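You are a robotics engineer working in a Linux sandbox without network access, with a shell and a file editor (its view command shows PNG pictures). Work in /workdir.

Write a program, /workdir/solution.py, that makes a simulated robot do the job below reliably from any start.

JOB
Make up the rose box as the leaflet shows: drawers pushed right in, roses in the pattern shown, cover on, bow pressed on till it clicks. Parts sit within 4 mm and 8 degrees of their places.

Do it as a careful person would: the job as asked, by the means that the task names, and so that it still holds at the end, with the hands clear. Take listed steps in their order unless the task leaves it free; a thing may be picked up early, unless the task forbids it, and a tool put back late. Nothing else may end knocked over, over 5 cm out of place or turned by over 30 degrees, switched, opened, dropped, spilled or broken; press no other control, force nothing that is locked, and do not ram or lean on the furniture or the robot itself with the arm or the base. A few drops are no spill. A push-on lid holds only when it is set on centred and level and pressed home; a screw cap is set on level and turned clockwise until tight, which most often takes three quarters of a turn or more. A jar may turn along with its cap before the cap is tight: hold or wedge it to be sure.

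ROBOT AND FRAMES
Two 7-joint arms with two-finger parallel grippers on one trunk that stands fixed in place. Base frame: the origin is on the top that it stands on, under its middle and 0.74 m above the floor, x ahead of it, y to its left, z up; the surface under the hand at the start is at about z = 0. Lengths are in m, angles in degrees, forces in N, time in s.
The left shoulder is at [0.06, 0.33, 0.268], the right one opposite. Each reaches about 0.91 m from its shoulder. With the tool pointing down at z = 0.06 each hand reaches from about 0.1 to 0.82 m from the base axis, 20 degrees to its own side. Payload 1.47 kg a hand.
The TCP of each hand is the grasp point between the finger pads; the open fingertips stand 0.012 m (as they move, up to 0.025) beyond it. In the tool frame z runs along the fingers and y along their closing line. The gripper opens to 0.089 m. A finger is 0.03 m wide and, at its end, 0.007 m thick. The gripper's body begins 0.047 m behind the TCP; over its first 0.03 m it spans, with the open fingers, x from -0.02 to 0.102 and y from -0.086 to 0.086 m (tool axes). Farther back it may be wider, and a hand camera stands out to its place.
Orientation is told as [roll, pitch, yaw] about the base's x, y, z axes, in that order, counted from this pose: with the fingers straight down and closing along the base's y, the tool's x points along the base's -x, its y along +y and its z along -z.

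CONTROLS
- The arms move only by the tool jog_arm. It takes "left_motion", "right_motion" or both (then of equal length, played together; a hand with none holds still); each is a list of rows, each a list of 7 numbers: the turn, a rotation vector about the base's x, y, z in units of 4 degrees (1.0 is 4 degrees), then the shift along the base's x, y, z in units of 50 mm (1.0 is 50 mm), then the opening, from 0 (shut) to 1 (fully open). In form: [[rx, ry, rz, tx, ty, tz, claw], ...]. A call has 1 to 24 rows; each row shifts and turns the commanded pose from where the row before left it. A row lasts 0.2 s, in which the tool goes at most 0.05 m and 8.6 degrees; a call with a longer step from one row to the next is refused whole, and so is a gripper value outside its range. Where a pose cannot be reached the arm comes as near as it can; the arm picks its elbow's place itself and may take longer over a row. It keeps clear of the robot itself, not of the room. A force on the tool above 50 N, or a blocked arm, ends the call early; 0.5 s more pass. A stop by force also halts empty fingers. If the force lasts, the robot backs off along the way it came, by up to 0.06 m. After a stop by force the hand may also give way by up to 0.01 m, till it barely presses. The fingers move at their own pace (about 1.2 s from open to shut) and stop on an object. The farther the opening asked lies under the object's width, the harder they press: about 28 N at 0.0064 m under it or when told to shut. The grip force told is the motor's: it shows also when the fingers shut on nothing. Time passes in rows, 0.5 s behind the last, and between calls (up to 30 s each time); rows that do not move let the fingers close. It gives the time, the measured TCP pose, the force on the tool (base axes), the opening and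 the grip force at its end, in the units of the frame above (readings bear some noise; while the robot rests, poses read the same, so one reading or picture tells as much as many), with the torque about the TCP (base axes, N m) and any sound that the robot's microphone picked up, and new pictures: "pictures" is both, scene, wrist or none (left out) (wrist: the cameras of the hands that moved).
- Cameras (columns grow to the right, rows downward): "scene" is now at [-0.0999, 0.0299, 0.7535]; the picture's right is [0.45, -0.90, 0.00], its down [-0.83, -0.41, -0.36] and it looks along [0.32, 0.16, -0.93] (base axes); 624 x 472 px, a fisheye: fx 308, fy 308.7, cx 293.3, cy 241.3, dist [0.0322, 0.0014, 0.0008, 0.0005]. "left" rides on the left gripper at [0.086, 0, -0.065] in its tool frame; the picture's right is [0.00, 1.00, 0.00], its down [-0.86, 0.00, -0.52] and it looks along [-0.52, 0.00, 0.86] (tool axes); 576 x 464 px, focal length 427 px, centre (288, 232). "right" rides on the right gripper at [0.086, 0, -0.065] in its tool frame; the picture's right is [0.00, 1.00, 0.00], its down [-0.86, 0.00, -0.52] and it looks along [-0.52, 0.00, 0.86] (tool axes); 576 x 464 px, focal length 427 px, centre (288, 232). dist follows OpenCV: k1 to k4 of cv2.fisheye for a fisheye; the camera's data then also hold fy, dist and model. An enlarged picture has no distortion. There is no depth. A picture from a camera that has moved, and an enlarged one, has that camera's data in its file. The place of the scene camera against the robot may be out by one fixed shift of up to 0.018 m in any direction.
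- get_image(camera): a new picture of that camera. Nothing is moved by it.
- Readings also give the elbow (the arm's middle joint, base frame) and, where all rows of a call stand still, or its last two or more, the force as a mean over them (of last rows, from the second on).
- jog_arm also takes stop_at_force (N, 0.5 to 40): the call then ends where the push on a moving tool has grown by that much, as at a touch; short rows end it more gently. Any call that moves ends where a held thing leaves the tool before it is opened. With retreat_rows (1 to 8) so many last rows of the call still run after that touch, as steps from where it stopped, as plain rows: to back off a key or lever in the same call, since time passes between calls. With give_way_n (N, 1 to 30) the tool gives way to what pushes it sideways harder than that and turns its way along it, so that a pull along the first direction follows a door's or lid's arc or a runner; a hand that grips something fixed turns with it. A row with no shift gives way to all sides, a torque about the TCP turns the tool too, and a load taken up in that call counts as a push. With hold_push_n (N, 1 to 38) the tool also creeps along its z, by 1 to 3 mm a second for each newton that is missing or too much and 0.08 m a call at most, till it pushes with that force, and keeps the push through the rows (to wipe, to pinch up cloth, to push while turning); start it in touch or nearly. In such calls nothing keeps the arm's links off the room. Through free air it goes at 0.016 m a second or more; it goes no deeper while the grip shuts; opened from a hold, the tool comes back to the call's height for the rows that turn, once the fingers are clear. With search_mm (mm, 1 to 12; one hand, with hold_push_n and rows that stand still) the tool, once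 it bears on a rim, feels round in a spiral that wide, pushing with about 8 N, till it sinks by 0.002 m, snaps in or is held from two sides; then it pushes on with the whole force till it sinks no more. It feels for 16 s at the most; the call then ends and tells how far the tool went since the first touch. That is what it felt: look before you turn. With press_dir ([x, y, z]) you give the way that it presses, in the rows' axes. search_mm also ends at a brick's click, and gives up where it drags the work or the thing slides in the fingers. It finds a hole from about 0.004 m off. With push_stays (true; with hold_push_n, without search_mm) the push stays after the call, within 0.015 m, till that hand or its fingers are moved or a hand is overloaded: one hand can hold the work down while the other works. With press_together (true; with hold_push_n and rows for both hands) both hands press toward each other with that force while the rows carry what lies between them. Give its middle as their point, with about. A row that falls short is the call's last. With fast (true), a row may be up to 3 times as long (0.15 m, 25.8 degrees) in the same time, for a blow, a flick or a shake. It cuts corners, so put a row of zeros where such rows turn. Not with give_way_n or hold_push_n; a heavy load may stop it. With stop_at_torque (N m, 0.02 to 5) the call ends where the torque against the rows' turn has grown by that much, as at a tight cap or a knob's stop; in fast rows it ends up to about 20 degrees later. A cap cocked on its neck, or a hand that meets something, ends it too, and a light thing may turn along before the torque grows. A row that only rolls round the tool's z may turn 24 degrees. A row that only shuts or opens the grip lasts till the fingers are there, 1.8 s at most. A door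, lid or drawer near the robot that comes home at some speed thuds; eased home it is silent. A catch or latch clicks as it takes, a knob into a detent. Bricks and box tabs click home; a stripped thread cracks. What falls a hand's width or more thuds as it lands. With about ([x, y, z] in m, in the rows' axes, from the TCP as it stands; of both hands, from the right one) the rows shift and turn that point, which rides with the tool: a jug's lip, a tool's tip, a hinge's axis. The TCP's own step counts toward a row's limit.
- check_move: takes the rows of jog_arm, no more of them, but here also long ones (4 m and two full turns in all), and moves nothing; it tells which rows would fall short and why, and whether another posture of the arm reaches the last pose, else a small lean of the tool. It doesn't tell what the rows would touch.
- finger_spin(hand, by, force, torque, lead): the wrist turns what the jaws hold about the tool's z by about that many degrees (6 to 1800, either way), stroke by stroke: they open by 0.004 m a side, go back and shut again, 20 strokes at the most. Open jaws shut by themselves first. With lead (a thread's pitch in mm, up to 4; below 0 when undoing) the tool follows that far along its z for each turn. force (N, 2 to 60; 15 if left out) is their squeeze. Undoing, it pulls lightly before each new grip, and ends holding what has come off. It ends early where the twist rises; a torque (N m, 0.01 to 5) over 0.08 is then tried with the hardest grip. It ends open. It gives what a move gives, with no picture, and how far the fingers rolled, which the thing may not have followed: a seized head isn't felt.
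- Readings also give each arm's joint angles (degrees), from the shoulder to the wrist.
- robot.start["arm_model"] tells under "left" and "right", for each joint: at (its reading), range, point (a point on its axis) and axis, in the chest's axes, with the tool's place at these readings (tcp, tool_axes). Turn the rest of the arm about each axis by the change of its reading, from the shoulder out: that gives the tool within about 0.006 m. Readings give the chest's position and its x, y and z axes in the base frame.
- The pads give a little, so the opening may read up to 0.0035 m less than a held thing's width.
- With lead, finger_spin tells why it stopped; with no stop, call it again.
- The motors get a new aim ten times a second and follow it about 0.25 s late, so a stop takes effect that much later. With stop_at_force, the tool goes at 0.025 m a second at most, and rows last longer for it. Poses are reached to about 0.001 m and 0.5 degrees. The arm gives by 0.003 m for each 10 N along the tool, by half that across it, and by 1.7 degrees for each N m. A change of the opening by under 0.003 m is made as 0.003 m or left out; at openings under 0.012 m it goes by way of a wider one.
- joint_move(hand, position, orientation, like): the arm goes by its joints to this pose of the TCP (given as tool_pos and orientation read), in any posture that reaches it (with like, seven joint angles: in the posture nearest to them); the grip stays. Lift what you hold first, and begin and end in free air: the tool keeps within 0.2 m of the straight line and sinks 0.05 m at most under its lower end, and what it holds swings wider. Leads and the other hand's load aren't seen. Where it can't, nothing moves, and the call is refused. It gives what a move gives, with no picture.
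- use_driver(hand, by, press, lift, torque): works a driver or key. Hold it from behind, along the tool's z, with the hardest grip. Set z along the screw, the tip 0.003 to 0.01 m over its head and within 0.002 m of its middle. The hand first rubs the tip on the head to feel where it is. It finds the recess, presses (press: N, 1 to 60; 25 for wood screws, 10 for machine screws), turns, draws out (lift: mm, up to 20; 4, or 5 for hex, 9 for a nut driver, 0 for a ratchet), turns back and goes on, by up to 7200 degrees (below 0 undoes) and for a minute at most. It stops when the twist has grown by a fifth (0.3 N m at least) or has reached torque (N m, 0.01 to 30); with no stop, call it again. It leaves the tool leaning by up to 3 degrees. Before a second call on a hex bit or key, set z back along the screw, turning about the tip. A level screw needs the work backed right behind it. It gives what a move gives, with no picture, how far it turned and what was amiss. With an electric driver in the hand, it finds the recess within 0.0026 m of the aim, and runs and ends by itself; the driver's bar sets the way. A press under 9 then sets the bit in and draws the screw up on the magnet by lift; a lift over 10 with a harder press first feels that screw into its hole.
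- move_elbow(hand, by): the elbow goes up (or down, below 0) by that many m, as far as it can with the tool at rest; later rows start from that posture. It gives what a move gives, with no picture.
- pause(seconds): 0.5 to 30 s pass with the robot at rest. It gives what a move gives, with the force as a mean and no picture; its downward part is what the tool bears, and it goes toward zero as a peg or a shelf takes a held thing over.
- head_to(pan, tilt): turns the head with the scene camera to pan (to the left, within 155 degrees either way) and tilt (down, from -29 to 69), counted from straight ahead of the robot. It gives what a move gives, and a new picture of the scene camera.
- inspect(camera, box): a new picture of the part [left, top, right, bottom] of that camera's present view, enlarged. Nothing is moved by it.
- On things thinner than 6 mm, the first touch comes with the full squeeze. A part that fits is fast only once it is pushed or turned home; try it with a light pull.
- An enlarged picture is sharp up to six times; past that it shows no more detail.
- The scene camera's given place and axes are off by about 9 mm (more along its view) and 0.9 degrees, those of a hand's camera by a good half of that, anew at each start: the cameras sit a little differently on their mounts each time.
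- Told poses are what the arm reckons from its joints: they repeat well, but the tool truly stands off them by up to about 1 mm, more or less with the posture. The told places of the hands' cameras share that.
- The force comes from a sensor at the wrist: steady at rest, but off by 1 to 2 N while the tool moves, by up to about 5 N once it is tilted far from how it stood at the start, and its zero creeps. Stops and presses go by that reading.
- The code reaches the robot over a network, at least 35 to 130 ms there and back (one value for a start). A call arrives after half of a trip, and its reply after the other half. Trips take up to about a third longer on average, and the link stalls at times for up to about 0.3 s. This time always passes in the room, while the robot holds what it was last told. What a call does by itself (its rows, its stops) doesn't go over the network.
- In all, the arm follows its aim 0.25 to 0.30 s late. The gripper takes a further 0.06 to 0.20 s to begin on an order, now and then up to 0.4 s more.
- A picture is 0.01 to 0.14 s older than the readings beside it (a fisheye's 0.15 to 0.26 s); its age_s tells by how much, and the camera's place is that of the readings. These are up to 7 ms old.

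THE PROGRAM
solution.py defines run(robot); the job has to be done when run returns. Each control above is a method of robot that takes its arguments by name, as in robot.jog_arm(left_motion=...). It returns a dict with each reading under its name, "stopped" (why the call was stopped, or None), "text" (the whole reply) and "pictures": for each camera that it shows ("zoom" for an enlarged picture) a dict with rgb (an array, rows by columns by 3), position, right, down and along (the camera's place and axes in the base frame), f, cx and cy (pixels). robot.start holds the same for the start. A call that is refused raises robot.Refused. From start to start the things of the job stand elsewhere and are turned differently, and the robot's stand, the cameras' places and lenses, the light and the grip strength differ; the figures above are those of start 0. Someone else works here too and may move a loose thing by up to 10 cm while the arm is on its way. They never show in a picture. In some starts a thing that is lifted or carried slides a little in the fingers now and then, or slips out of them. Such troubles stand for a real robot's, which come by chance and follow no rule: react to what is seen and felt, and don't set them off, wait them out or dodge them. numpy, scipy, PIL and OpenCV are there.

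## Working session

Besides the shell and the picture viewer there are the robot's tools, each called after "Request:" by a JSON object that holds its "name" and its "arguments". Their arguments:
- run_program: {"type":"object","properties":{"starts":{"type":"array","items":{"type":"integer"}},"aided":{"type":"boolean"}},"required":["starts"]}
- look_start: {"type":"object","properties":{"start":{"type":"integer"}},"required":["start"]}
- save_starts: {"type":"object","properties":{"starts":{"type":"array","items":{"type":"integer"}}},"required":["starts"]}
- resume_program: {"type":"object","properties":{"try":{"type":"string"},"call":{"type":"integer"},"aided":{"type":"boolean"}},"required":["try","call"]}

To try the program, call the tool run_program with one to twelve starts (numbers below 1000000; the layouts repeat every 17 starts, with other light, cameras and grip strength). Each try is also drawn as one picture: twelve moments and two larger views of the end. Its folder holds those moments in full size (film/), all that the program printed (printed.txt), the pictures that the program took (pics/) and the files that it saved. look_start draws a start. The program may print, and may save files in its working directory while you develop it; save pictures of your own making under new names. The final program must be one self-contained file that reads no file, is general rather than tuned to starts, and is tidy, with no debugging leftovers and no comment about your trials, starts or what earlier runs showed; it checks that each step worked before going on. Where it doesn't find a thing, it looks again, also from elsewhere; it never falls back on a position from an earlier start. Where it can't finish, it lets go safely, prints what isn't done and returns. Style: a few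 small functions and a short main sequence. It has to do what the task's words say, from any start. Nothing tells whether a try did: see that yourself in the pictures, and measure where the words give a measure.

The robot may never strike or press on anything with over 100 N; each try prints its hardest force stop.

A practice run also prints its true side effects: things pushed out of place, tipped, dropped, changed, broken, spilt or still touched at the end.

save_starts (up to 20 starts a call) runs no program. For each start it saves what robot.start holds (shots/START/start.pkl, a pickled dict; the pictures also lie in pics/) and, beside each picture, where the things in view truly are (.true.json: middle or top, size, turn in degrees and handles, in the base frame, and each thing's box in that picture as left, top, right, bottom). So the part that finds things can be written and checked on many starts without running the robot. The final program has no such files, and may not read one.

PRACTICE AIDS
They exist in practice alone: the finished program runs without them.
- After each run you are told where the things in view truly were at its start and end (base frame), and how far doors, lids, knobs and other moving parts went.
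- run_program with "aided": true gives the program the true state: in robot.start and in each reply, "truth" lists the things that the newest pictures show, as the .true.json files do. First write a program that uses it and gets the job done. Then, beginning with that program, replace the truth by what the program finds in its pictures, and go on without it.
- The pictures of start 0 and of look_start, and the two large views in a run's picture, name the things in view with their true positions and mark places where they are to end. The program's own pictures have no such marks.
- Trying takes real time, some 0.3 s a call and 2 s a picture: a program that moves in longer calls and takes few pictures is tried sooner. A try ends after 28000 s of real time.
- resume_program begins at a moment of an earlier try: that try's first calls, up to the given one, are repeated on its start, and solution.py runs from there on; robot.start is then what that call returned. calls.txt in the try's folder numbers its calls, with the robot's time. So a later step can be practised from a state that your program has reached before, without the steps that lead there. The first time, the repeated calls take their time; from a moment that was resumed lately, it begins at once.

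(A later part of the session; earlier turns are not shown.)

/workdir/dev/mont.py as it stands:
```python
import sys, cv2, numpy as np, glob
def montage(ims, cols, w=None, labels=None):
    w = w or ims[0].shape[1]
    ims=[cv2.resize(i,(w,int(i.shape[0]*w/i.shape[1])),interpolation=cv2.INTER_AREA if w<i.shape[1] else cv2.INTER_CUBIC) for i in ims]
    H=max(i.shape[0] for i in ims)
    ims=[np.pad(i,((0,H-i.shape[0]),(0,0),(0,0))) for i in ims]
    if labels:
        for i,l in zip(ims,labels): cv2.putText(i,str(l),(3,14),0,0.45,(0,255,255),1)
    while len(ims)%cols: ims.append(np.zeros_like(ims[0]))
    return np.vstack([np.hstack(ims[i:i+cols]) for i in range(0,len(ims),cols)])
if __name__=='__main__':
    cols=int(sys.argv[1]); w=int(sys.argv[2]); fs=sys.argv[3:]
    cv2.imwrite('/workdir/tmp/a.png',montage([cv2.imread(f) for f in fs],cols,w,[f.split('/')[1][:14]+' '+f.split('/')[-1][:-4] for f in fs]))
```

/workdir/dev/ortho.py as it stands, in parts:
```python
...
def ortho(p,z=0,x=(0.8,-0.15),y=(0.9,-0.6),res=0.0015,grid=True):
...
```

Request:
{"name": "run_program", "arguments": {"starts": [0,1,4,5,6,7,9,10,12,13,15,16], "aided": true}}

```text
start 0: the program ran to its end; ended at 76 s after 49 calls; force stops 0; side effects: none; picture: runs/015_start0/film.png
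truly, at the start (base frame, m): rose box middle [0.251, -0.096, 0.037], turned 9.0 degrees; soap drawer middle [0.429, -0.133, 0.015], turned -175.0 degrees; soap drawer middle [0.508, -0.317, 0.015], turned -174.0 degrees; soap rose middle [0.392, 0.299, 0.031], turned 35.0 degrees; soap rose middle [0.34, 0.134, 0.038], turned -95.0 degrees; soap rose middle [0.335, 0.076, 0.038], turned -95.0 degrees; soap rose middle [0.288, 0.197, 0.038], turned -95.0 degrees; soap rose middle [0.283, 0.14, 0.038], turned -95.0 degrees; soap rose middle [0.277, 0.082, 0.038], turned -95.0 degrees; soap rose middle [0.225, 0.145, 0.038], turned -95.0 degrees; soap rose middle [0.219, 0.087, 0.038], turned -95.0 degrees; soap rose middle [0.306, 0.283, 0.031], turned -19.0 degrees; soap rose middle [0.167, 0.15, 0.038], turned -95.0 degrees; soap rose middle [0.162, 0.093, 0.038], turned -95.0 degrees; clear cover middle [0.302, -0.296, 0.037], turned -1.0 degrees; dotted bow middle [0.438, 0.062, 0.015], turned 39.0 degrees
truly, at the end (base frame, m): rose box middle [0.251, -0.096, 0.037], turned 9.0 degrees; soap drawer middle [0.429, -0.133, 0.015], turned -175.0 degrees; soap drawer middle [0.508, -0.317, 0.015], turned -174.0 degrees; soap rose middle [0.392, 0.299, 0.031], turned 35.0 degrees; soap rose middle [0.34, 0.134, 0.038], turned -95.0 degrees; soap rose middle [0.335, 0.076, 0.038], turned -95.0 degrees; soap rose middle [0.288, 0.197, 0.038], turned -95.0 degrees; soap rose middle [0.283, 0.14, 0.038], turned -95.0 degrees; soap rose middle [0.277, 0.082, 0.038], turned -95.0 degrees; soap rose middle [0.239, 0.381, 0.016], turned -13.0 degrees; soap rose middle [0.225, 0.145, 0.038], turned -95.0 degrees; soap rose middle [0.219, 0.087, 0.038], turned -95.0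 degrees; soap rose middle [0.306, 0.283, 0.031], turned -19.0 degrees; soap rose middle [0.167, 0.15, 0.038], turned -95.0 degrees; soap rose middle [0.162, 0.093, 0.038], turned -95.0 degrees; clear cover middle [0.302, -0.296, 0.037], turned -1.0 degrees
[ -4.1 -11.2   3.5  98.9   0.7  92.3 -90.8] [ -22.2  -11.4   -6.6   99.1   -1.5   92.1 -133.7] 7.9

start 1: the program ran to its end; ended at 74 s after 47 calls; force stops 0; side effects: none; picture: runs/015_start1/film.png
truly, at the start (base frame, m): rose box middle [0.255, -0.076, 0.037], turned 147.0 degrees; soap drawer middle [0.451, -0.103, 0.015], turned 165.0 degrees; soap drawer middle [0.522, -0.332, 0.015], turned 170.0 degrees; soap rose middle [0.448, 0.314, 0.031], turned -12.0 degrees; soap rose middle [0.446, 0.165, 0.038], turned -89.0 degrees; soap rose middle [0.447, 0.107, 0.038], turned -89.0 degrees; soap rose middle [0.388, 0.222, 0.038], turned -89.0 degrees; soap rose middle [0.388, 0.164, 0.038], turned -89.0 degrees; soap rose middle [0.389, 0.106, 0.038], turned -89.0 degrees; soap rose middle [0.33, 0.221, 0.038], turned -89.0 degrees; soap rose middle [0.33, 0.163, 0.038], turned -89.0 degrees; soap rose middle [0.331, 0.105, 0.038], turned -89.0 degrees; soap rose middle [0.053, 0.168, 0.031], turned -18.0 degrees; soap rose middle [0.19, 0.168, 0.031], turned 110.0 degrees; soap rose middle [0.273, 0.105, 0.038], turned -89.0 degrees; clear cover middle [0.322, -0.302, 0.037], turned 0.0 degrees
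truly, at the end (base frame, m): rose box middle [0.255, -0.076, 0.037], turned 147.0 degrees; soap drawer middle [0.451, -0.103, 0.015], turned 165.0 degrees; soap drawer middle [0.522, -0.332, 0.015], turned 170.0 degrees; soap rose middle [0.448, 0.314, 0.031], turned -12.0 degrees; soap rose middle [0.446, 0.165, 0.038], turned -89.0 degrees; soap rose middle [0.447, 0.107, 0.038], turned -89.0 degrees; soap rose middle [0.388, 0.222, 0.038], turned -89.0 degrees; soap rose middle [0.388, 0.164, 0.038], turned -89.0 degrees; soap rose middle [0.389, 0.106, 0.038], turned -89.0 degrees; soap rose middle [0.33, 0.221, 0.038], turned -89.0 degrees; soap rose middle [0.33, 0.163, 0.038], turned -89.0 degrees; soap rose middle [0.331, 0.105, 0.038], turned -89.0 degrees; soap rose middle [0.053, 0.168, 0.031], turned -18.0 degrees; soap rose middle [0.19, 0.168, 0.031], turned 110.0 degrees; soap rose middle [0.273, 0.105, 0.038], turned -89.0 degrees; clear cover middle [0.322, -0.302, 0.037], turned 0.0 degrees
[   9.3  -11.4   -8.    99.    -1.4   92.1 -133.4] [ -22.8  -11.4   -6.2   99.1   -1.2   92.1 -134. ] 3.5
side left 0.26 [ 63.  -0. -11. 126.  11.  56.  78.] [ 54.  -0.  -2. 126.  11.  56.  78.]
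rose left 0.12 [ 28.  -4.  -7. 134.  -1.  50.  82.] [ 36.  -4. -15. 134.  -1.  50.  82.]

start 4: the program crashed; ended at 72 s after 51 calls; force stops 0; side effects: none; picture: runs/015_start4/film.png
truly, at the start (base frame, m): rose box middle [0.319, 0.126, 0.037], turned -98.0 degrees; soap drawer middle [0.459, 0.078, 0.015], turned 178.0 degrees; soap drawer middle [0.517, -0.13, 0.015], turned 159.0 degrees; soap rose middle [0.464, 0.407, 0.038], turned -91.0 degrees; soap rose middle [0.464, 0.349, 0.038], turned -91.0 degrees; soap rose middle [0.463, 0.291, 0.038], turned -91.0 degrees; soap rose middle [0.472, 0.472, 0.031], turned -3.0 degrees; soap rose middle [0.406, 0.35, 0.038], turned -91.0 degrees; soap rose middle [0.405, 0.292, 0.038], turned -91.0 degrees; soap rose middle [0.346, 0.474, 0.031], turned 82.0 degrees; soap rose middle [0.348, 0.35, 0.038], turned -91.0 degrees; soap rose middle [0.347, 0.292, 0.038], turned -91.0 degrees; soap rose middle [0.153, 0.176, 0.031], turned -2.0 degrees; clear cover middle [0.309, -0.101, 0.037], turned -5.0 degrees; dotted bow middle [0.48, 0.215, 0.015], turned -90.0 degrees; rose carrier middle [0.377, 0.35, 0.017], turned -91.0 degrees
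truly, at the end (base frame, m): rose box middle [0.319, 0.126, 0.037], turned -98.0 degrees; soap drawer middle [0.459, 0.078, 0.015], turned 178.0 degrees; soap drawer middle [0.517, -0.13, 0.015], turned 159.0 degrees; soap rose middle [0.464, 0.407, 0.038], turned -91.0 degrees; soap rose middle [0.464, 0.349, 0.038], turned -91.0 degrees; soap rose middle [0.463, 0.291, 0.038], turned -91.0 degrees; soap rose middle [0.472, 0.472, 0.031], turned -3.0 degrees; soap rose middle [0.406, 0.35, 0.038], turned -91.0 degrees; soap rose middle [0.405, 0.292, 0.038], turned -91.0 degrees; soap rose middle [0.346, 0.474, 0.031], turned 82.0 degrees; soap rose middle [0.348, 0.35, 0.038], turned -91.0 degrees; soap rose middle [0.347, 0.292, 0.038], turned -91.0 degrees; soap rose middle [0.259, 0.527, 0.031], turned 156.0 degrees; soap rose middle [0.153, 0.176, 0.031], turned -2.0 degrees; clear cover middle [0.309, -0.101, 0.037], turned -5.0 degrees; dotted bow middle [0.48, 0.215, 0.015], turned -90.0 degrees
[ -0.2 -10.9   0.2  98.6   0.2  92.6 -89.9] [ -22.7  -11.2   -6.3   98.8   -1.1   92.3 -133.9] 7.6
bow left 0.27 [ 21.   4.  -5. 132.   1.  44. -44.] [ 11.   4.   5. 132.  -0.  44. -44.]
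Traceback (most recent call last):
  File "solution.py", line 421, in run
    try: body(robot,log)
         ~~~~^^^^^^^^^^^
  File "solution.py", line 467, in body
    else: look(arms,c(t,0.06),0.19,'rose',elevations=(59,45,72))
          ~~~~^^^^^^^^^^^^^^^^^^^^^^^^^^^^^^^^^^^^^^^^^^^^^^^^^^
  File "solution.py", line 449, in look
    t0=rd['time']; a=begin(m,'look'); pic(a.side,tag); d=abs(m.postures-a.joints).max(1).min(); d>8 and print(tag,a.side,round(m.cost,2),m.postures[0].round(),a.joints.round())
                     ~~~~~^^^^^^^^^^
  File "solution.py", line 402, in begin
    move.arm.travel(move)
    ~~~~~~~~~~~~~~~^^^^^^
  File "solution.py", line 378, in travel
    raise Trouble(f"the {self.side} arm finds no free way")
<run_path>.Trouble: the right arm finds no free way

start 5: the program ran to its end; ended at 67 s after 43 calls; force stops 0; side effects: none; picture: runs/015_start5/film.png
truly, at the start (base frame, m): rose box middle [0.28, 0.317, 0.037], turned -92.0 degrees; soap drawer middle [0.416, 0.139, 0.015], turned 176.0 degrees; soap drawer middle [0.557, 0.073, 0.015], turned -163.0 degrees; soap rose middle [0.497, 0.608, 0.031], turned 95.0 degrees; soap rose middle [0.408, 0.561, 0.038], turned -89.0 degrees; soap rose middle [0.283, 0.692, 0.031], turned -22.0 degrees; soap rose middle [0.35, 0.561, 0.038], turned -89.0 degrees; soap rose middle [0.35, 0.475, 0.038], turned -73.0 degrees; soap rose middle [0.291, 0.618, 0.038], turned -89.0 degrees; soap rose middle [0.292, 0.56, 0.038], turned -89.0 degrees; soap rose middle [0.293, 0.502, 0.038], turned -89.0 degrees; soap rose middle [0.077, 0.597, 0.031], turned 57.0 degrees; soap rose middle [0.234, 0.559, 0.038], turned -89.0 degrees; soap rose middle [0.15, 0.476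, 0.031], turned 2.0 degrees; clear cover middle [0.25, 0.086, 0.037], turned 1.0 degrees; dotted bow middle [0.438, 0.364, 0.015], turned -89.0 degrees
truly, at the end (base frame, m): rose box middle [0.28, 0.317, 0.037], turned -92.0 degrees; soap drawer middle [0.416, 0.139, 0.015], turned 176.0 degrees; soap drawer middle [0.557, 0.073, 0.015], turned -163.0 degrees; soap rose middle [0.497, 0.608, 0.031], turned 95.0 degrees; soap rose middle [0.408, 0.561, 0.038], turned -89.0 degrees; soap rose middle [0.409, 0.503, 0.038], turned -89.0 degrees; soap rose middle [0.283, 0.692, 0.031], turned -22.0 degrees; soap rose middle [0.35, 0.561, 0.038], turned -89.0 degrees; soap rose middle [0.35, 0.475, 0.038], turned -73.0 degrees; soap rose middle [0.291, 0.618, 0.038], turned -89.0 degrees; soap rose middle [0.292, 0.56, 0.038], turned -89.0 degrees; soap rose middle [0.293, 0.502, 0.038], turned -89.0 degrees; soap rose middle [0.077, 0.597, 0.031], turned 57.0 degrees; soap rose middle [0.234, 0.559, 0.038], turned -89.0 degrees; soap rose middle [0.15, 0.476, 0.031], turned 2.0 degrees; clear cover middle [0.25, 0.086, 0.037], turned 1.0 degrees
[ -1.2 -11.4   1.2  99.1   0.1  92.1 -90.1] [ -22.6  -11.2   -6.2   99.    -1.3   92.  -133.5] 7.4
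none side [0.28  0.317 0.04 ]

start 6: the program ran to its end; ended at 89 s after 51 calls; force stops 0; side effects: none; picture: runs/015_start6/film.png
truly, at the start (base frame, m): rose box middle [0.256, -0.053, 0.037], turned -93.0 degrees; soap drawer middle [0.43, -0.129, 0.015], turned -170.0 degrees; soap drawer middle [0.607, -0.296, 0.015], turned 141.0 degrees; soap rose middle [0.529, 0.236, 0.034], turned 149.0 degrees; soap rose middle [0.436, 0.163, 0.038], turned -87.0 degrees; soap rose middle [0.439, 0.105, 0.038], turned -87.0 degrees; soap rose middle [0.482, 0.311, 0.031], turned -17.0 degrees; soap rose middle [0.378, 0.16, 0.038], turned -87.0 degrees; soap rose middle [0.381, 0.103, 0.038], turned -87.0 degrees; soap rose middle [0.308, 0.4, 0.016], turned 3.0 degrees; soap rose middle [0.32, 0.158, 0.038], turned -87.0 degrees; soap rose middle [0.323, 0.1, 0.038], turned -87.0 degrees; soap rose middle [0.117, 0.226, 0.031], turned 178.0 degrees; soap rose middle [0.262, 0.155, 0.038], turned -87.0 degrees; soap rose middle [0.265, 0.097, 0.038], turned -87.0 degrees; clear cover middle [0.291, -0.309, 0.037], turned -1.0 degrees
truly, at the end (base frame, m): rose box middle [0.256, -0.053, 0.037], turned -93.0 degrees; soap drawer middle [0.43, -0.129, 0.015], turned -170.0 degrees; soap drawer middle [0.607, -0.296, 0.015], turned 141.0 degrees; soap rose middle [0.529, 0.236, 0.034], turned 149.0 degrees; soap rose middle [0.436, 0.163, 0.038], turned -87.0 degrees; soap rose middle [0.439, 0.105, 0.038], turned -87.0 degrees; soap rose middle [0.482, 0.311, 0.031], turned -17.0 degrees; soap rose middle [0.378, 0.16, 0.038], turned -87.0 degrees; soap rose middle [0.381, 0.103, 0.038], turned -87.0 degrees; soap rose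 middle [0.308, 0.4, 0.016], turned 3.0 degrees; soap rose middle [0.32, 0.158, 0.038], turned -87.0 degrees; soap rose middle [0.323, 0.1, 0.038], turned -87.0 degrees; soap rose middle [0.117, 0.226, 0.031], turned 178.0 degrees; soap rose middle [0.262, 0.155, 0.038], turned -87.0 degrees; soap rose middle [0.265, 0.097, 0.038], turned -87.0 degrees; clear cover middle [0.291, -0.309, 0.037], turned -1.0 degrees
[ -1.7 -11.3   1.4  99.1   0.3  92.1 -90.3] [ -24.8  -11.2   -4.4   98.9   -0.9   92.3 -134. ] 7.1
side left 0.26 [ 78.  -4.  -3. 129. -11.  56. -76.] [ 65.  -4.  11. 129. -10.  56. -77.]

start 7: the program ran to its end; ended at 74 s after 48 calls; force stops 0; side effects: none; picture: runs/015_start7/film.png
truly, at the start (base frame, m): rose box middle [0.296, 0.344, 0.037], turned 11.0 degrees; soap drawer middle [0.486, 0.244, 0.015], turned 170.0 degrees; soap drawer middle [0.426, 0.084, 0.015], turned -174.0 degrees; soap rose middle [0.422, 0.611, 0.038], turned -90.0 degrees; soap rose middle [0.422, 0.553, 0.038], turned -90.0 degrees; soap rose middle [0.422, 0.495, 0.038], turned -90.0 degrees; soap rose middle [0.364, 0.553, 0.038], turned -90.0 degrees; soap rose middle [0.364, 0.495, 0.038], turned -90.0 degrees; soap rose middle [0.306, 0.611, 0.038], turned -90.0 degrees; soap rose middle [0.306, 0.553, 0.038], turned -90.0 degrees; soap rose middle [0.306, 0.495, 0.038], turned -90.0 degrees; soap rose middle [0.272, 0.693, 0.031], turned 118.0 degrees; clear cover middle [0.225, 0.108, 0.037], turned -9.0 degrees; dotted bow middle [0.475, 0.384, 0.015], turned -105.0 degrees; rose tester bottle middle [0.361, -0.046, 0.037], turned -90.0 degrees; lilac tester bottle middle [0.315, -0.046, 0.037], turned -90.0 degrees
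truly, at the end (base frame, m): rose box middle [0.296, 0.344, 0.037], turned 11.0 degrees; soap drawer middle [0.486, 0.244, 0.015], turned 170.0 degrees; soap drawer middle [0.426, 0.084, 0.015], turned -174.0 degrees; soap rose middle [0.422, 0.611, 0.038], turned -90.0 degrees; soap rose middle [0.422, 0.553, 0.038], turned -90.0 degrees; soap rose middle [0.422, 0.495, 0.038], turned -90.0 degrees; soap rose middle [0.417, 0.69, 0.031], turned 8.0 degrees; soap rose middle [0.364, 0.553, 0.038], turned -90.0 degrees; soap rose middle [0.364, 0.495, 0.038], turned -90.0 degrees; soap rose middle [0.306, 0.611, 0.038], turned -90.0 degrees; soap rose middle [0.306, 0.553, 0.038], turned -90.0 degrees; soap rose middle [0.306, 0.495, 0.038], turned -90.0 degrees; soap rose middle [0.272, 0.693, 0.031], turned 118.0 degrees; soap rose middle [0.087, 0.515, 0.031], turned -1.0 degrees; soap rose middle [0.064, 0.439, 0.031], turned 16.0 degrees; clear cover middle [0.225, 0.108, 0.037], turned -9.0 degrees
[  3.1 -11.2  -2.6  98.9  -0.4  92.3 -89.7] [ -20.8  -11.    -8.    98.5   -1.5   92.6 -133.8] 8.0
drawer left 0.37 [ 30.   4.   6. 129.  -1.  47. -48.] [ 20.   4.  16. 129.  -2.  47. -47.]
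cover right 0.28 [  63.   -0.    8.  118.    6.   64. -112.] [  51.   -0.   20.  118.    6.   64. -112.]
rose left 0.15 [-68.  -2.   8. 131.   0.  51.   0.] [-51.  -2.  -9. 132.  -0.  50.   1.]

start 9: the program ran to its end; ended at 82 s after 52 calls; force stops 0; side effects: none; picture: runs/015_start9/film.png
truly, at the start (base frame, m): rose box middle [0.286, -0.088, 0.037], turned 84.0 degrees; soap drawer middle [0.458, -0.119, 0.015], turned -171.0 degrees; soap drawer middle [0.551, -0.321, 0.015], turned 100.0 degrees; soap rose middle [0.486, 0.287, 0.031], turned 158.0 degrees; soap rose middle [0.517, 0.165, 0.031], turned -137.0 degrees; soap rose middle [0.422, 0.095, 0.038], turned -90.0 degrees; soap rose middle [0.378, 0.279, 0.031], turned 10.0 degrees; soap rose middle [0.364, 0.153, 0.038], turned -90.0 degrees; soap rose middle [0.364, 0.095, 0.038], turned -90.0 degrees; soap rose middle [0.283, 0.334, 0.031], turned -121.0 degrees; soap rose middle [0.306, 0.153, 0.038], turned -90.0 degrees; soap rose middle [0.306, 0.095, 0.038], turned -90.0 degrees; soap rose middle [0.116, 0.207, 0.031], turned 33.0 degrees; soap rose middle [0.248, 0.153, 0.038], turned -90.0 degrees; soap rose middle [0.248, 0.095, 0.038], turned -90.0 degrees; clear cover middle [0.335, -0.303, 0.037], turned 0.0 degrees
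truly, at the end (base frame, m): rose box middle [0.286, -0.088, 0.037], turned 84.0 degrees; soap drawer middle [0.458, -0.119, 0.015], turned -171.0 degrees; soap drawer middle [0.551, -0.321, 0.015], turned 100.0 degrees; soap rose middle [0.486, 0.287, 0.031], turned 158.0 degrees; soap rose middle [0.517, 0.165, 0.031], turned -137.0 degrees; soap rose middle [0.422, 0.095, 0.038], turned -90.0 degrees; soap rose middle [0.378, 0.279, 0.031], turned 10.0 degrees; soap rose middle [0.364, 0.153, 0.038], turned -90.0 degrees; soap rose middle [0.364, 0.095, 0.038], turned -90.0 degrees; soap rose middle [0.283, 0.334, 0.031], turned -121.0 degrees; soap rose middle [0.306, 0.153, 0.038], turned -90.0 degrees; soap rose middle [0.306, 0.095, 0.038], turned -90.0 degrees; soap rose middle [0.116, 0.207, 0.031], turned 33.0 degrees; soap rose middle [0.248, 0.153, 0.038], turned -90.0 degrees; soap rose middle [0.248, 0.095, 0.038], turned -90.0 degrees; clear cover middle [0.335, -0.303, 0.037], turned 0.0 degrees
[ -3.2 -11.    2.7  98.7   0.6  92.4 -90.3] [ -22.8  -11.    -6.    98.7   -1.4   92.4 -133.7] 8.3

start 10: the program ran to its end; ended at 74 s after 48 calls; force stops 0; side effects: none; picture: runs/015_start10/film.png
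truly, at the start (base frame, m): rose box middle [0.21, -0.044, 0.037], turned 176.0 degrees; soap drawer middle [0.459, -0.124, 0.015], turned 50.0 degrees; soap drawer middle [0.462, -0.268, 0.015], turned 154.0 degrees; soap rose middle [0.457, 0.283, 0.031], turned 130.0 degrees; soap rose middle [0.422, 0.153, 0.038], turned -90.0 degrees; soap rose middle [0.422, 0.095, 0.038], turned -90.0 degrees; soap rose middle [0.322, 0.314, 0.031], turned -167.0 degrees; soap rose middle [0.364, 0.153, 0.038], turned -90.0 degrees; soap rose middle [0.364, 0.095, 0.038], turned -90.0 degrees; soap rose middle [0.306, 0.211, 0.038], turned -90.0 degrees; soap rose middle [0.306, 0.153, 0.038], turned -90.0 degrees; soap rose middle [0.306, 0.095, 0.038], turned -90.0 degrees; soap rose middle [0.275, 0.404, 0.016], turned -163.0 degrees; soap rose middle [0.248, 0.153, 0.038], turned -90.0 degrees; soap rose middle [0.103, 0.132, 0.031], turned -32.0 degrees; clear cover middle [0.27, -0.255, 0.037], turned -177.0 degrees
truly, at the end (base frame, m): rose box middle [0.21, -0.044, 0.037], turned 176.0 degrees; soap drawer middle [0.459, -0.124, 0.015], turned 50.0 degrees; soap drawer middle [0.462, -0.268, 0.015], turned 154.0 degrees; soap rose middle [0.457, 0.283, 0.031], turned 130.0 degrees; soap rose middle [0.422, 0.153, 0.038], turned -90.0 degrees; soap rose middle [0.422, 0.095, 0.038], turned -90.0 degrees; soap rose middle [0.322, 0.314, 0.031], turned -167.0 degrees; soap rose middle [0.364, 0.153, 0.038], turned -90.0 degrees; soap rose middle [0.364, 0.095, 0.038], turned -90.0 degrees; soap rose middle [0.306, 0.211, 0.038], turned -90.0 degrees; soap rose middle [0.306, 0.153, 0.038], turned -90.0 degrees; soap rose middle [0.306, 0.095, 0.038], turned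 -90.0 degrees; soap rose middle [0.275, 0.404, 0.016], turned -163.0 degrees; soap rose middle [0.248, 0.153, 0.038], turned -90.0 degrees; soap rose middle [0.103, 0.132, 0.031], turned -32.0 degrees; clear cover middle [0.27, -0.255, 0.037], turned -177.0 degrees
[ -0.1 -11.1   0.   98.8   0.1  92.3 -90.1] [ -22.2  -11.2   -6.7   98.8   -1.1   92.2 -133.8] 8.6
drawer right 0.28 [  15.    3.   14.  131.   -1.   46. -110.] [  29.    2.    0.  131.   -0.   46. -110.]
box left 0.25 [ 72.  -6.  -4. 128.  -0.  57.   8.] [ 64.  -6.   4. 128.   0.  57.   8.]

start 12: the program ran to its end; ended at 65 s after 46 calls; force stops 0; side effects: none; picture: runs/015_start12/film.png
truly, at the start (base frame, m): rose box middle [0.309, -0.08, 0.037], turned -91.0 degrees; soap drawer middle [0.483, -0.133, 0.015], turned 172.0 degrees; soap drawer middle [0.559, -0.308, 0.015], turned 91.0 degrees; soap rose middle [0.422, 0.211, 0.038], turned -90.0 degrees; soap rose middle [0.422, 0.153, 0.038], turned -90.0 degrees; soap rose middle [0.422, 0.095, 0.038], turned -90.0 degrees; soap rose middle [0.364, 0.211, 0.038], turned -90.0 degrees; soap rose middle [0.364, 0.153, 0.038], turned -90.0 degrees; soap rose middle [0.364, 0.095, 0.038], turned -90.0 degrees; soap rose middle [0.306, 0.211, 0.038], turned -90.0 degrees; soap rose middle [0.306, 0.153, 0.038], turned -90.0 degrees; soap rose middle [0.306, 0.095, 0.038], turned -90.0 degrees; soap rose middle [0.345, 0.341, 0.031], turned 8.0 degrees; soap rose middle [0.077, 0.095, 0.031], turned -18.0 degrees; soap rose middle [0.174, -0.013, 0.031], turned 30.0 degrees; clear cover middle [0.302, -0.305, 0.037], turned 169.0 degrees
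truly, at the end (base frame, m): rose box middle [0.309, -0.08, 0.037], turned -91.0 degrees; soap drawer middle [0.483, -0.133, 0.015], turned 172.0 degrees; soap drawer middle [0.559, -0.308, 0.015], turned 91.0 degrees; soap rose middle [0.422, 0.211, 0.038], turned -90.0 degrees; soap rose middle [0.422, 0.153, 0.038], turned -90.0 degrees; soap rose middle [0.422, 0.095, 0.038], turned -90.0 degrees; soap rose middle [0.364, 0.211, 0.038], turned -90.0 degrees; soap rose middle [0.364, 0.153, 0.038], turned -90.0 degrees; soap rose middle [0.364, 0.095, 0.038], turned -90.0 degrees; soap rose middle [0.306, 0.211, 0.038], turned -90.0 degrees; soap rose middle [0.306, 0.153, 0.038], turned -90.0 degrees; soap rose middle [0.306, 0.095, 0.038], turned -90.0 degrees; soap rose middle [0.345, 0.341, 0.031], turned 8.0 degrees; soap rose middle [0.077, 0.095, 0.031], turned -18.0 degrees; soap rose middle [0.174, -0.013, 0.031], turned 30.0 degrees; clear cover middle [0.302, -0.305, 0.037], turned 169.0 degrees
[ -2.3 -11.1   1.9  98.8   0.4  92.5 -90.5] [ -22.6  -11.1   -6.3   98.7   -1.2   92.5 -134.1] 8.7
box right 0.25 [  35.    3.   -4.  114.   15.   89. -152.] [  22.    3.   10.  114.   14.   88. -151.]
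box left 0.3 [ 56.   6.  -0. 114.   0.  59.  56.] [ 48.   6.   8. 115.  -1.  59.  57.]

start 13: the program ran to its end; ended at 71 s after 46 calls; force stops 0; side effects: none; picture: runs/015_start13/film.png
truly, at the start (base frame, m): rose box middle [0.292, -0.07, 0.037], turned 84.0 degrees; soap drawer middle [0.462, -0.143, 0.015], turned -65.0 degrees; soap drawer middle [0.537, -0.325, 0.015], turned 35.0 degrees; soap rose middle [0.454, 0.233, 0.038], turned -82.0 degrees; soap rose middle [0.462, 0.176, 0.038], turned -82.0 degrees; soap rose middle [0.47, 0.118, 0.038], turned -82.0 degrees; soap rose middle [0.49, 0.311, 0.031], turned 92.0 degrees; soap rose middle [0.405, 0.167, 0.038], turned -82.0 degrees; soap rose middle [0.413, 0.11, 0.038], turned -82.0 degrees; soap rose middle [0.268, 0.31, 0.031], turned 153.0 degrees; soap rose middle [0.347, 0.159, 0.038], turned -82.0 degrees; soap rose middle [0.355, 0.102, 0.038], turned -82.0 degrees; soap rose middle [0.073, 0.118, 0.031], turned -159.0 degrees; soap rose middle [0.29, 0.151, 0.038], turned -82.0 degrees; soap rose middle [0.216, 0.099, 0.031], turned -88.0 degrees; clear cover middle [0.327, -0.311, 0.037], turned -6.0 degrees
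truly, at the end (base frame, m): rose box middle [0.292, -0.07, 0.037], turned 84.0 degrees; soap drawer middle [0.462, -0.143, 0.015], turned -65.0 degrees; soap drawer middle [0.537, -0.325, 0.015], turned 35.0 degrees; soap rose middle [0.454, 0.233, 0.038], turned -82.0 degrees; soap rose middle [0.462, 0.176, 0.038], turned -82.0 degrees; soap rose middle [0.47, 0.118, 0.038], turned -82.0 degrees; soap rose middle [0.49, 0.311, 0.031], turned 92.0 degrees; soap rose middle [0.405, 0.167, 0.038], turned -82.0 degrees; soap rose middle [0.413, 0.11, 0.038], turned -82.0 degrees; soap rose middle [0.268, 0.31, 0.031], turned 153.0 degrees; soap rose middle [0.347, 0.159, 0.038], turned -82.0 degrees; soap rose middle [0.355, 0.102, 0.038], turned -82.0 degrees; soap rose middle [0.073, 0.118, 0.031], turned -159.0 degrees; soap rose middle [0.29, 0.151, 0.038], turned -82.0 degrees; soap rose middle [0.216, 0.099, 0.031], turned -88.0 degrees; clear cover middle [0.327, -0.311, 0.037], turned -6.0 degrees
[ -1.3 -11.2   1.   98.9   0.2  92.2 -90.2] [ -22.3  -11.1   -6.7   98.6   -1.1   92.5 -134. ] 7.6
rose left 0.08 [ 27.  -5.   3. 135.   0.  50.  90.] [ 18.  -5.  12. 135.   2.  50.  89.]
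rose right 0.99 [ 74.   4.   4. 126.  17.  55.  68.] [ 61.   4.  17. 126.  15.  54.  69.]

start 15: the program ran to its end; ended at 72 s after 46 calls; force stops 0; side effects: none; picture: runs/015_start15/film.png
truly, at the start (base frame, m): rose box middle [0.326, 0.238, 0.037], turned -88.0 degrees; soap drawer middle [0.484, 0.134, 0.015], turned -8.0 degrees; soap drawer middle [0.459, -0.021, 0.015], turned -165.0 degrees; soap rose middle [0.52, 0.575, 0.031], turned -14.0 degrees; soap rose middle [0.452, 0.448, 0.038], turned -91.0 degrees; soap rose middle [0.451, 0.39, 0.038], turned -91.0 degrees; soap rose middle [0.395, 0.507, 0.038], turned -91.0 degrees; soap rose middle [0.394, 0.449, 0.038], turned -91.0 degrees; soap rose middle [0.393, 0.391, 0.038], turned -91.0 degrees; soap rose middle [0.375, 0.581, 0.031], turned 94.0 degrees; soap rose middle [0.337, 0.45, 0.038], turned -91.0 degrees; soap rose middle [0.336, 0.392, 0.038], turned -91.0 degrees; soap rose middle [0.046, 0.509, 0.031], turned -45.0 degrees; clear cover middle [0.216, 0.008, 0.037], turned -8.0 degrees; dotted bow middle [0.482, 0.301, 0.015], turned -85.0 degrees; rose carrier middle [0.366, 0.45, 0.017], turned -91.0 degrees
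truly, at the end (base frame, m): rose box middle [0.326, 0.238, 0.037], turned -88.0 degrees; soap drawer middle [0.484, 0.134, 0.015], turned -8.0 degrees; soap drawer middle [0.459, -0.021, 0.015], turned -165.0 degrees; soap rose middle [0.52, 0.575, 0.031], turned -14.0 degrees; soap rose middle [0.452, 0.448, 0.038], turned -91.0 degrees; soap rose middle [0.451, 0.39, 0.038], turned -91.0 degrees; soap rose middle [0.395, 0.507, 0.038], turned -91.0 degrees; soap rose middle [0.394, 0.449, 0.038], turned -91.0 degrees; soap rose middle [0.393, 0.391, 0.038], turned -91.0 degrees; soap rose middle [0.375, 0.581, 0.031], turned 94.0 degrees; soap rose middle [0.337, 0.45, 0.038], turned -91.0 degrees; soap rose middle [0.336, 0.392, 0.038], turned -91.0 degrees; soap rose middle [0.046, 0.509, 0.031], turned -45.0 degrees; soap rose middle [0.279, 0.451, 0.038], turned -91.0 degrees; soap rose middle [0.119, 0.43, 0.031], turned 65.0 degrees; clear cover middle [0.216, 0.008, 0.037], turned -8.0 degrees
[ -2.1 -11.1   1.7  98.8   0.5  92.3 -90.4] [ -22.5  -11.1   -6.2   98.6   -1.2   92.4 -133.8] 8.2
bow left 0.2 [  0.   3.   4. 134.  -0.  44.   4.] [ 10.   3.  -6. 134.   0.  44.   4.]

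start 16: the program ran to its end; ended at 80 s after 51 calls; force stops 0; side effects: none; picture: runs/015_start16/film.png
truly, at the start (base frame, m): rose box middle [0.328, -0.081, 0.037], turned -88.0 degrees; soap drawer middle [0.478, -0.109, 0.015], turned -176.0 degrees; soap drawer middle [0.517, -0.306, 0.015], turned 160.0 degrees; soap rose middle [0.515, 0.19, 0.031], turned 135.0 degrees; soap rose middle [0.428, 0.151, 0.038], turned -89.0 degrees; soap rose middle [0.429, 0.093, 0.038], turned -89.0 degrees; soap rose middle [0.526, 0.293, 0.031], turned -172.0 degrees; soap rose middle [0.37, 0.149, 0.038], turned -89.0 degrees; soap rose middle [0.371, 0.091, 0.038], turned -89.0 degrees; soap rose middle [0.395, 0.314, 0.031], turned 29.0 degrees; soap rose middle [0.312, 0.148, 0.038], turned -89.0 degrees; soap rose middle [0.313, 0.09, 0.038], turned -89.0 degrees; soap rose middle [0.135, 0.189, 0.031], turned 131.0 degrees; soap rose middle [0.254, 0.147, 0.038], turned -89.0 degrees; soap rose middle [0.214, 0.069, 0.031], turned -4.0 degrees; clear cover middle [0.311, -0.314, 0.037], turned 0.0 degrees
truly, at the end (base frame, m): rose box middle [0.328, -0.081, 0.037], turned -88.0 degrees; soap drawer middle [0.478, -0.109, 0.015], turned -176.0 degrees; soap drawer middle [0.517, -0.306, 0.015], turned 160.0 degrees; soap rose middle [0.515, 0.19, 0.031], turned 135.0 degrees; soap rose middle [0.428, 0.151, 0.038], turned -89.0 degrees; soap rose middle [0.429, 0.093, 0.038], turned -89.0 degrees; soap rose middle [0.526, 0.293, 0.031], turned -172.0 degrees; soap rose middle [0.37, 0.149, 0.038], turned -89.0 degrees; soap rose middle [0.371, 0.091, 0.038], turned -89.0 degrees; soap rose middle [0.395, 0.314,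 0.031], turned 29.0 degrees; soap rose middle [0.312, 0.148, 0.038], turned -89.0 degrees; soap rose middle [0.313, 0.09, 0.038], turned -89.0 degrees; soap rose middle [0.135, 0.189, 0.031], turned 131.0 degrees; soap rose middle [0.254, 0.147, 0.038], turned -89.0 degrees; soap rose middle [0.214, 0.069, 0.031], turned -4.0 degrees; clear cover middle [0.311, -0.314, 0.037], turned 0.0 degrees
[   6.8  -11.5   -5.9   99.1   -1.1   92.  -133.8] [ -23.   -11.1   -6.    98.8   -1.1   92.4 -134. ] 3.6
```

```bash
cd /workdir && cat > dev/data.py <<'E'
import pickle,glob,sys,numpy as np,cv2
sys.path.insert(0,'/workdir/dev')
from mont import montage
RUNS={int(d.split('start')[1]):d for d in sorted(glob.glob('/workdir/runs/014_start8')+glob.glob('/workdir/runs/015_*'))}
def log(s): return pickle.load(open(RUNS[s]+'/log.pkl','rb'))
def truth(L):
    T={}
    for p in L:
        for a in p['truth'] or []: T[(a['name'],tuple(np.round(a['centre'],2)))]=a
    return list(T.values())
def show(ims,cols,w,names=None):
    ims=[np.ascontiguousarray(np.clip(i if i.ndim==3 else np.dstack([i]*3),0,255).astype(np.uint8)[...,::-1]) for i in ims]
    cv2.imwrite('/workdir/tmp/a.png',montage(ims,cols,w,[str(n) for n in (names or range(len(ims)))]))
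def load(*names):
    src=''.join(open(f).read() for f in sorted(glob.glob('/workdir/src/*.py')))
    open('/workdir/tmp/prog.py','w').write(src); sys.path.insert(0,'/workdir/tmp')
    import prog; return prog
E
python3 - <<'E'
import sys; sys.path.insert(0,'/workdir/dev')
from data import *
from ortho import *
ims=[]
for s in (0,5,7,10):
    L=log(s); o=[ortho(p,res=0.0016,x=(0.82,-0.08),y=(0.98,-0.55),grid=False)[...,::-1] for p in L[1:4]]
    ys=np.arange(0.98,-0.55,-0.0016)[None,:,None]
    ims.append(np.where(ys>0.36,o[2],np.where(ys>-0.07,o[1],o[0])))
show(ims,2,956,(0,5,7,10))
E
```

```text
(no output)
```

View /workdir/tmp/a.png

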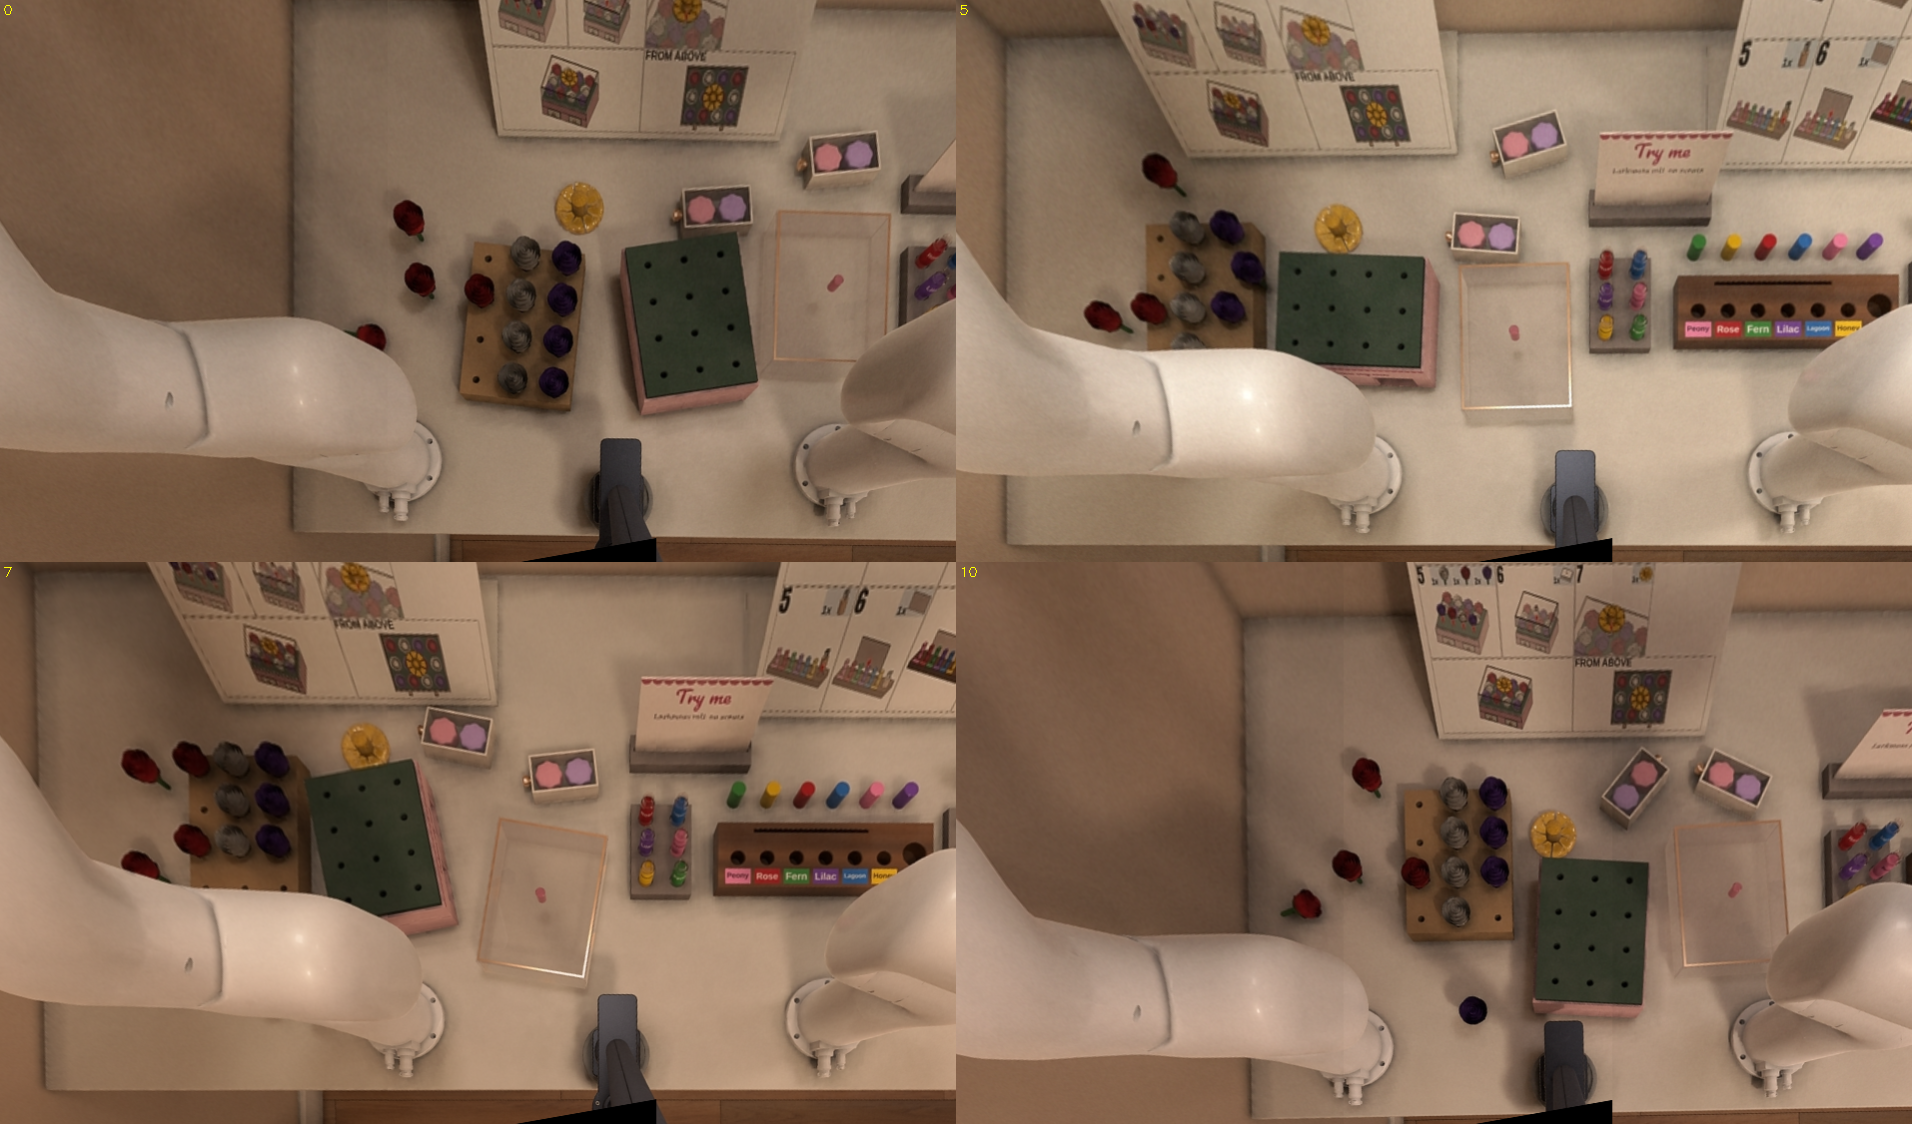

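```bash
cd /workdir && python3 - <<'E'
import sys; sys.path.insert(0,'/workdir/dev')
from data import *
ims=[];nm=[]
for s in RUNS:
    for p in log(s):
        if p['tag']=='tipped': ims.append(p['rgb'][60:400,110:470]); nm.append(s)
for s,tags in ((9,('side','cover','mast')),(0,('side','wide')),(15,('wide',)),(10,('side',))):
    L=log(s)
    for t in tags:
        p=[p for p in L if p['tag']==t][0]; ims.append(p['rgb']); nm.append(f'{s} {t}')
print(len(ims))
ims=[cv2.resize(i,(400,340)) for i in ims]
show(ims,5,384,nm)
E
```

```text
21
```

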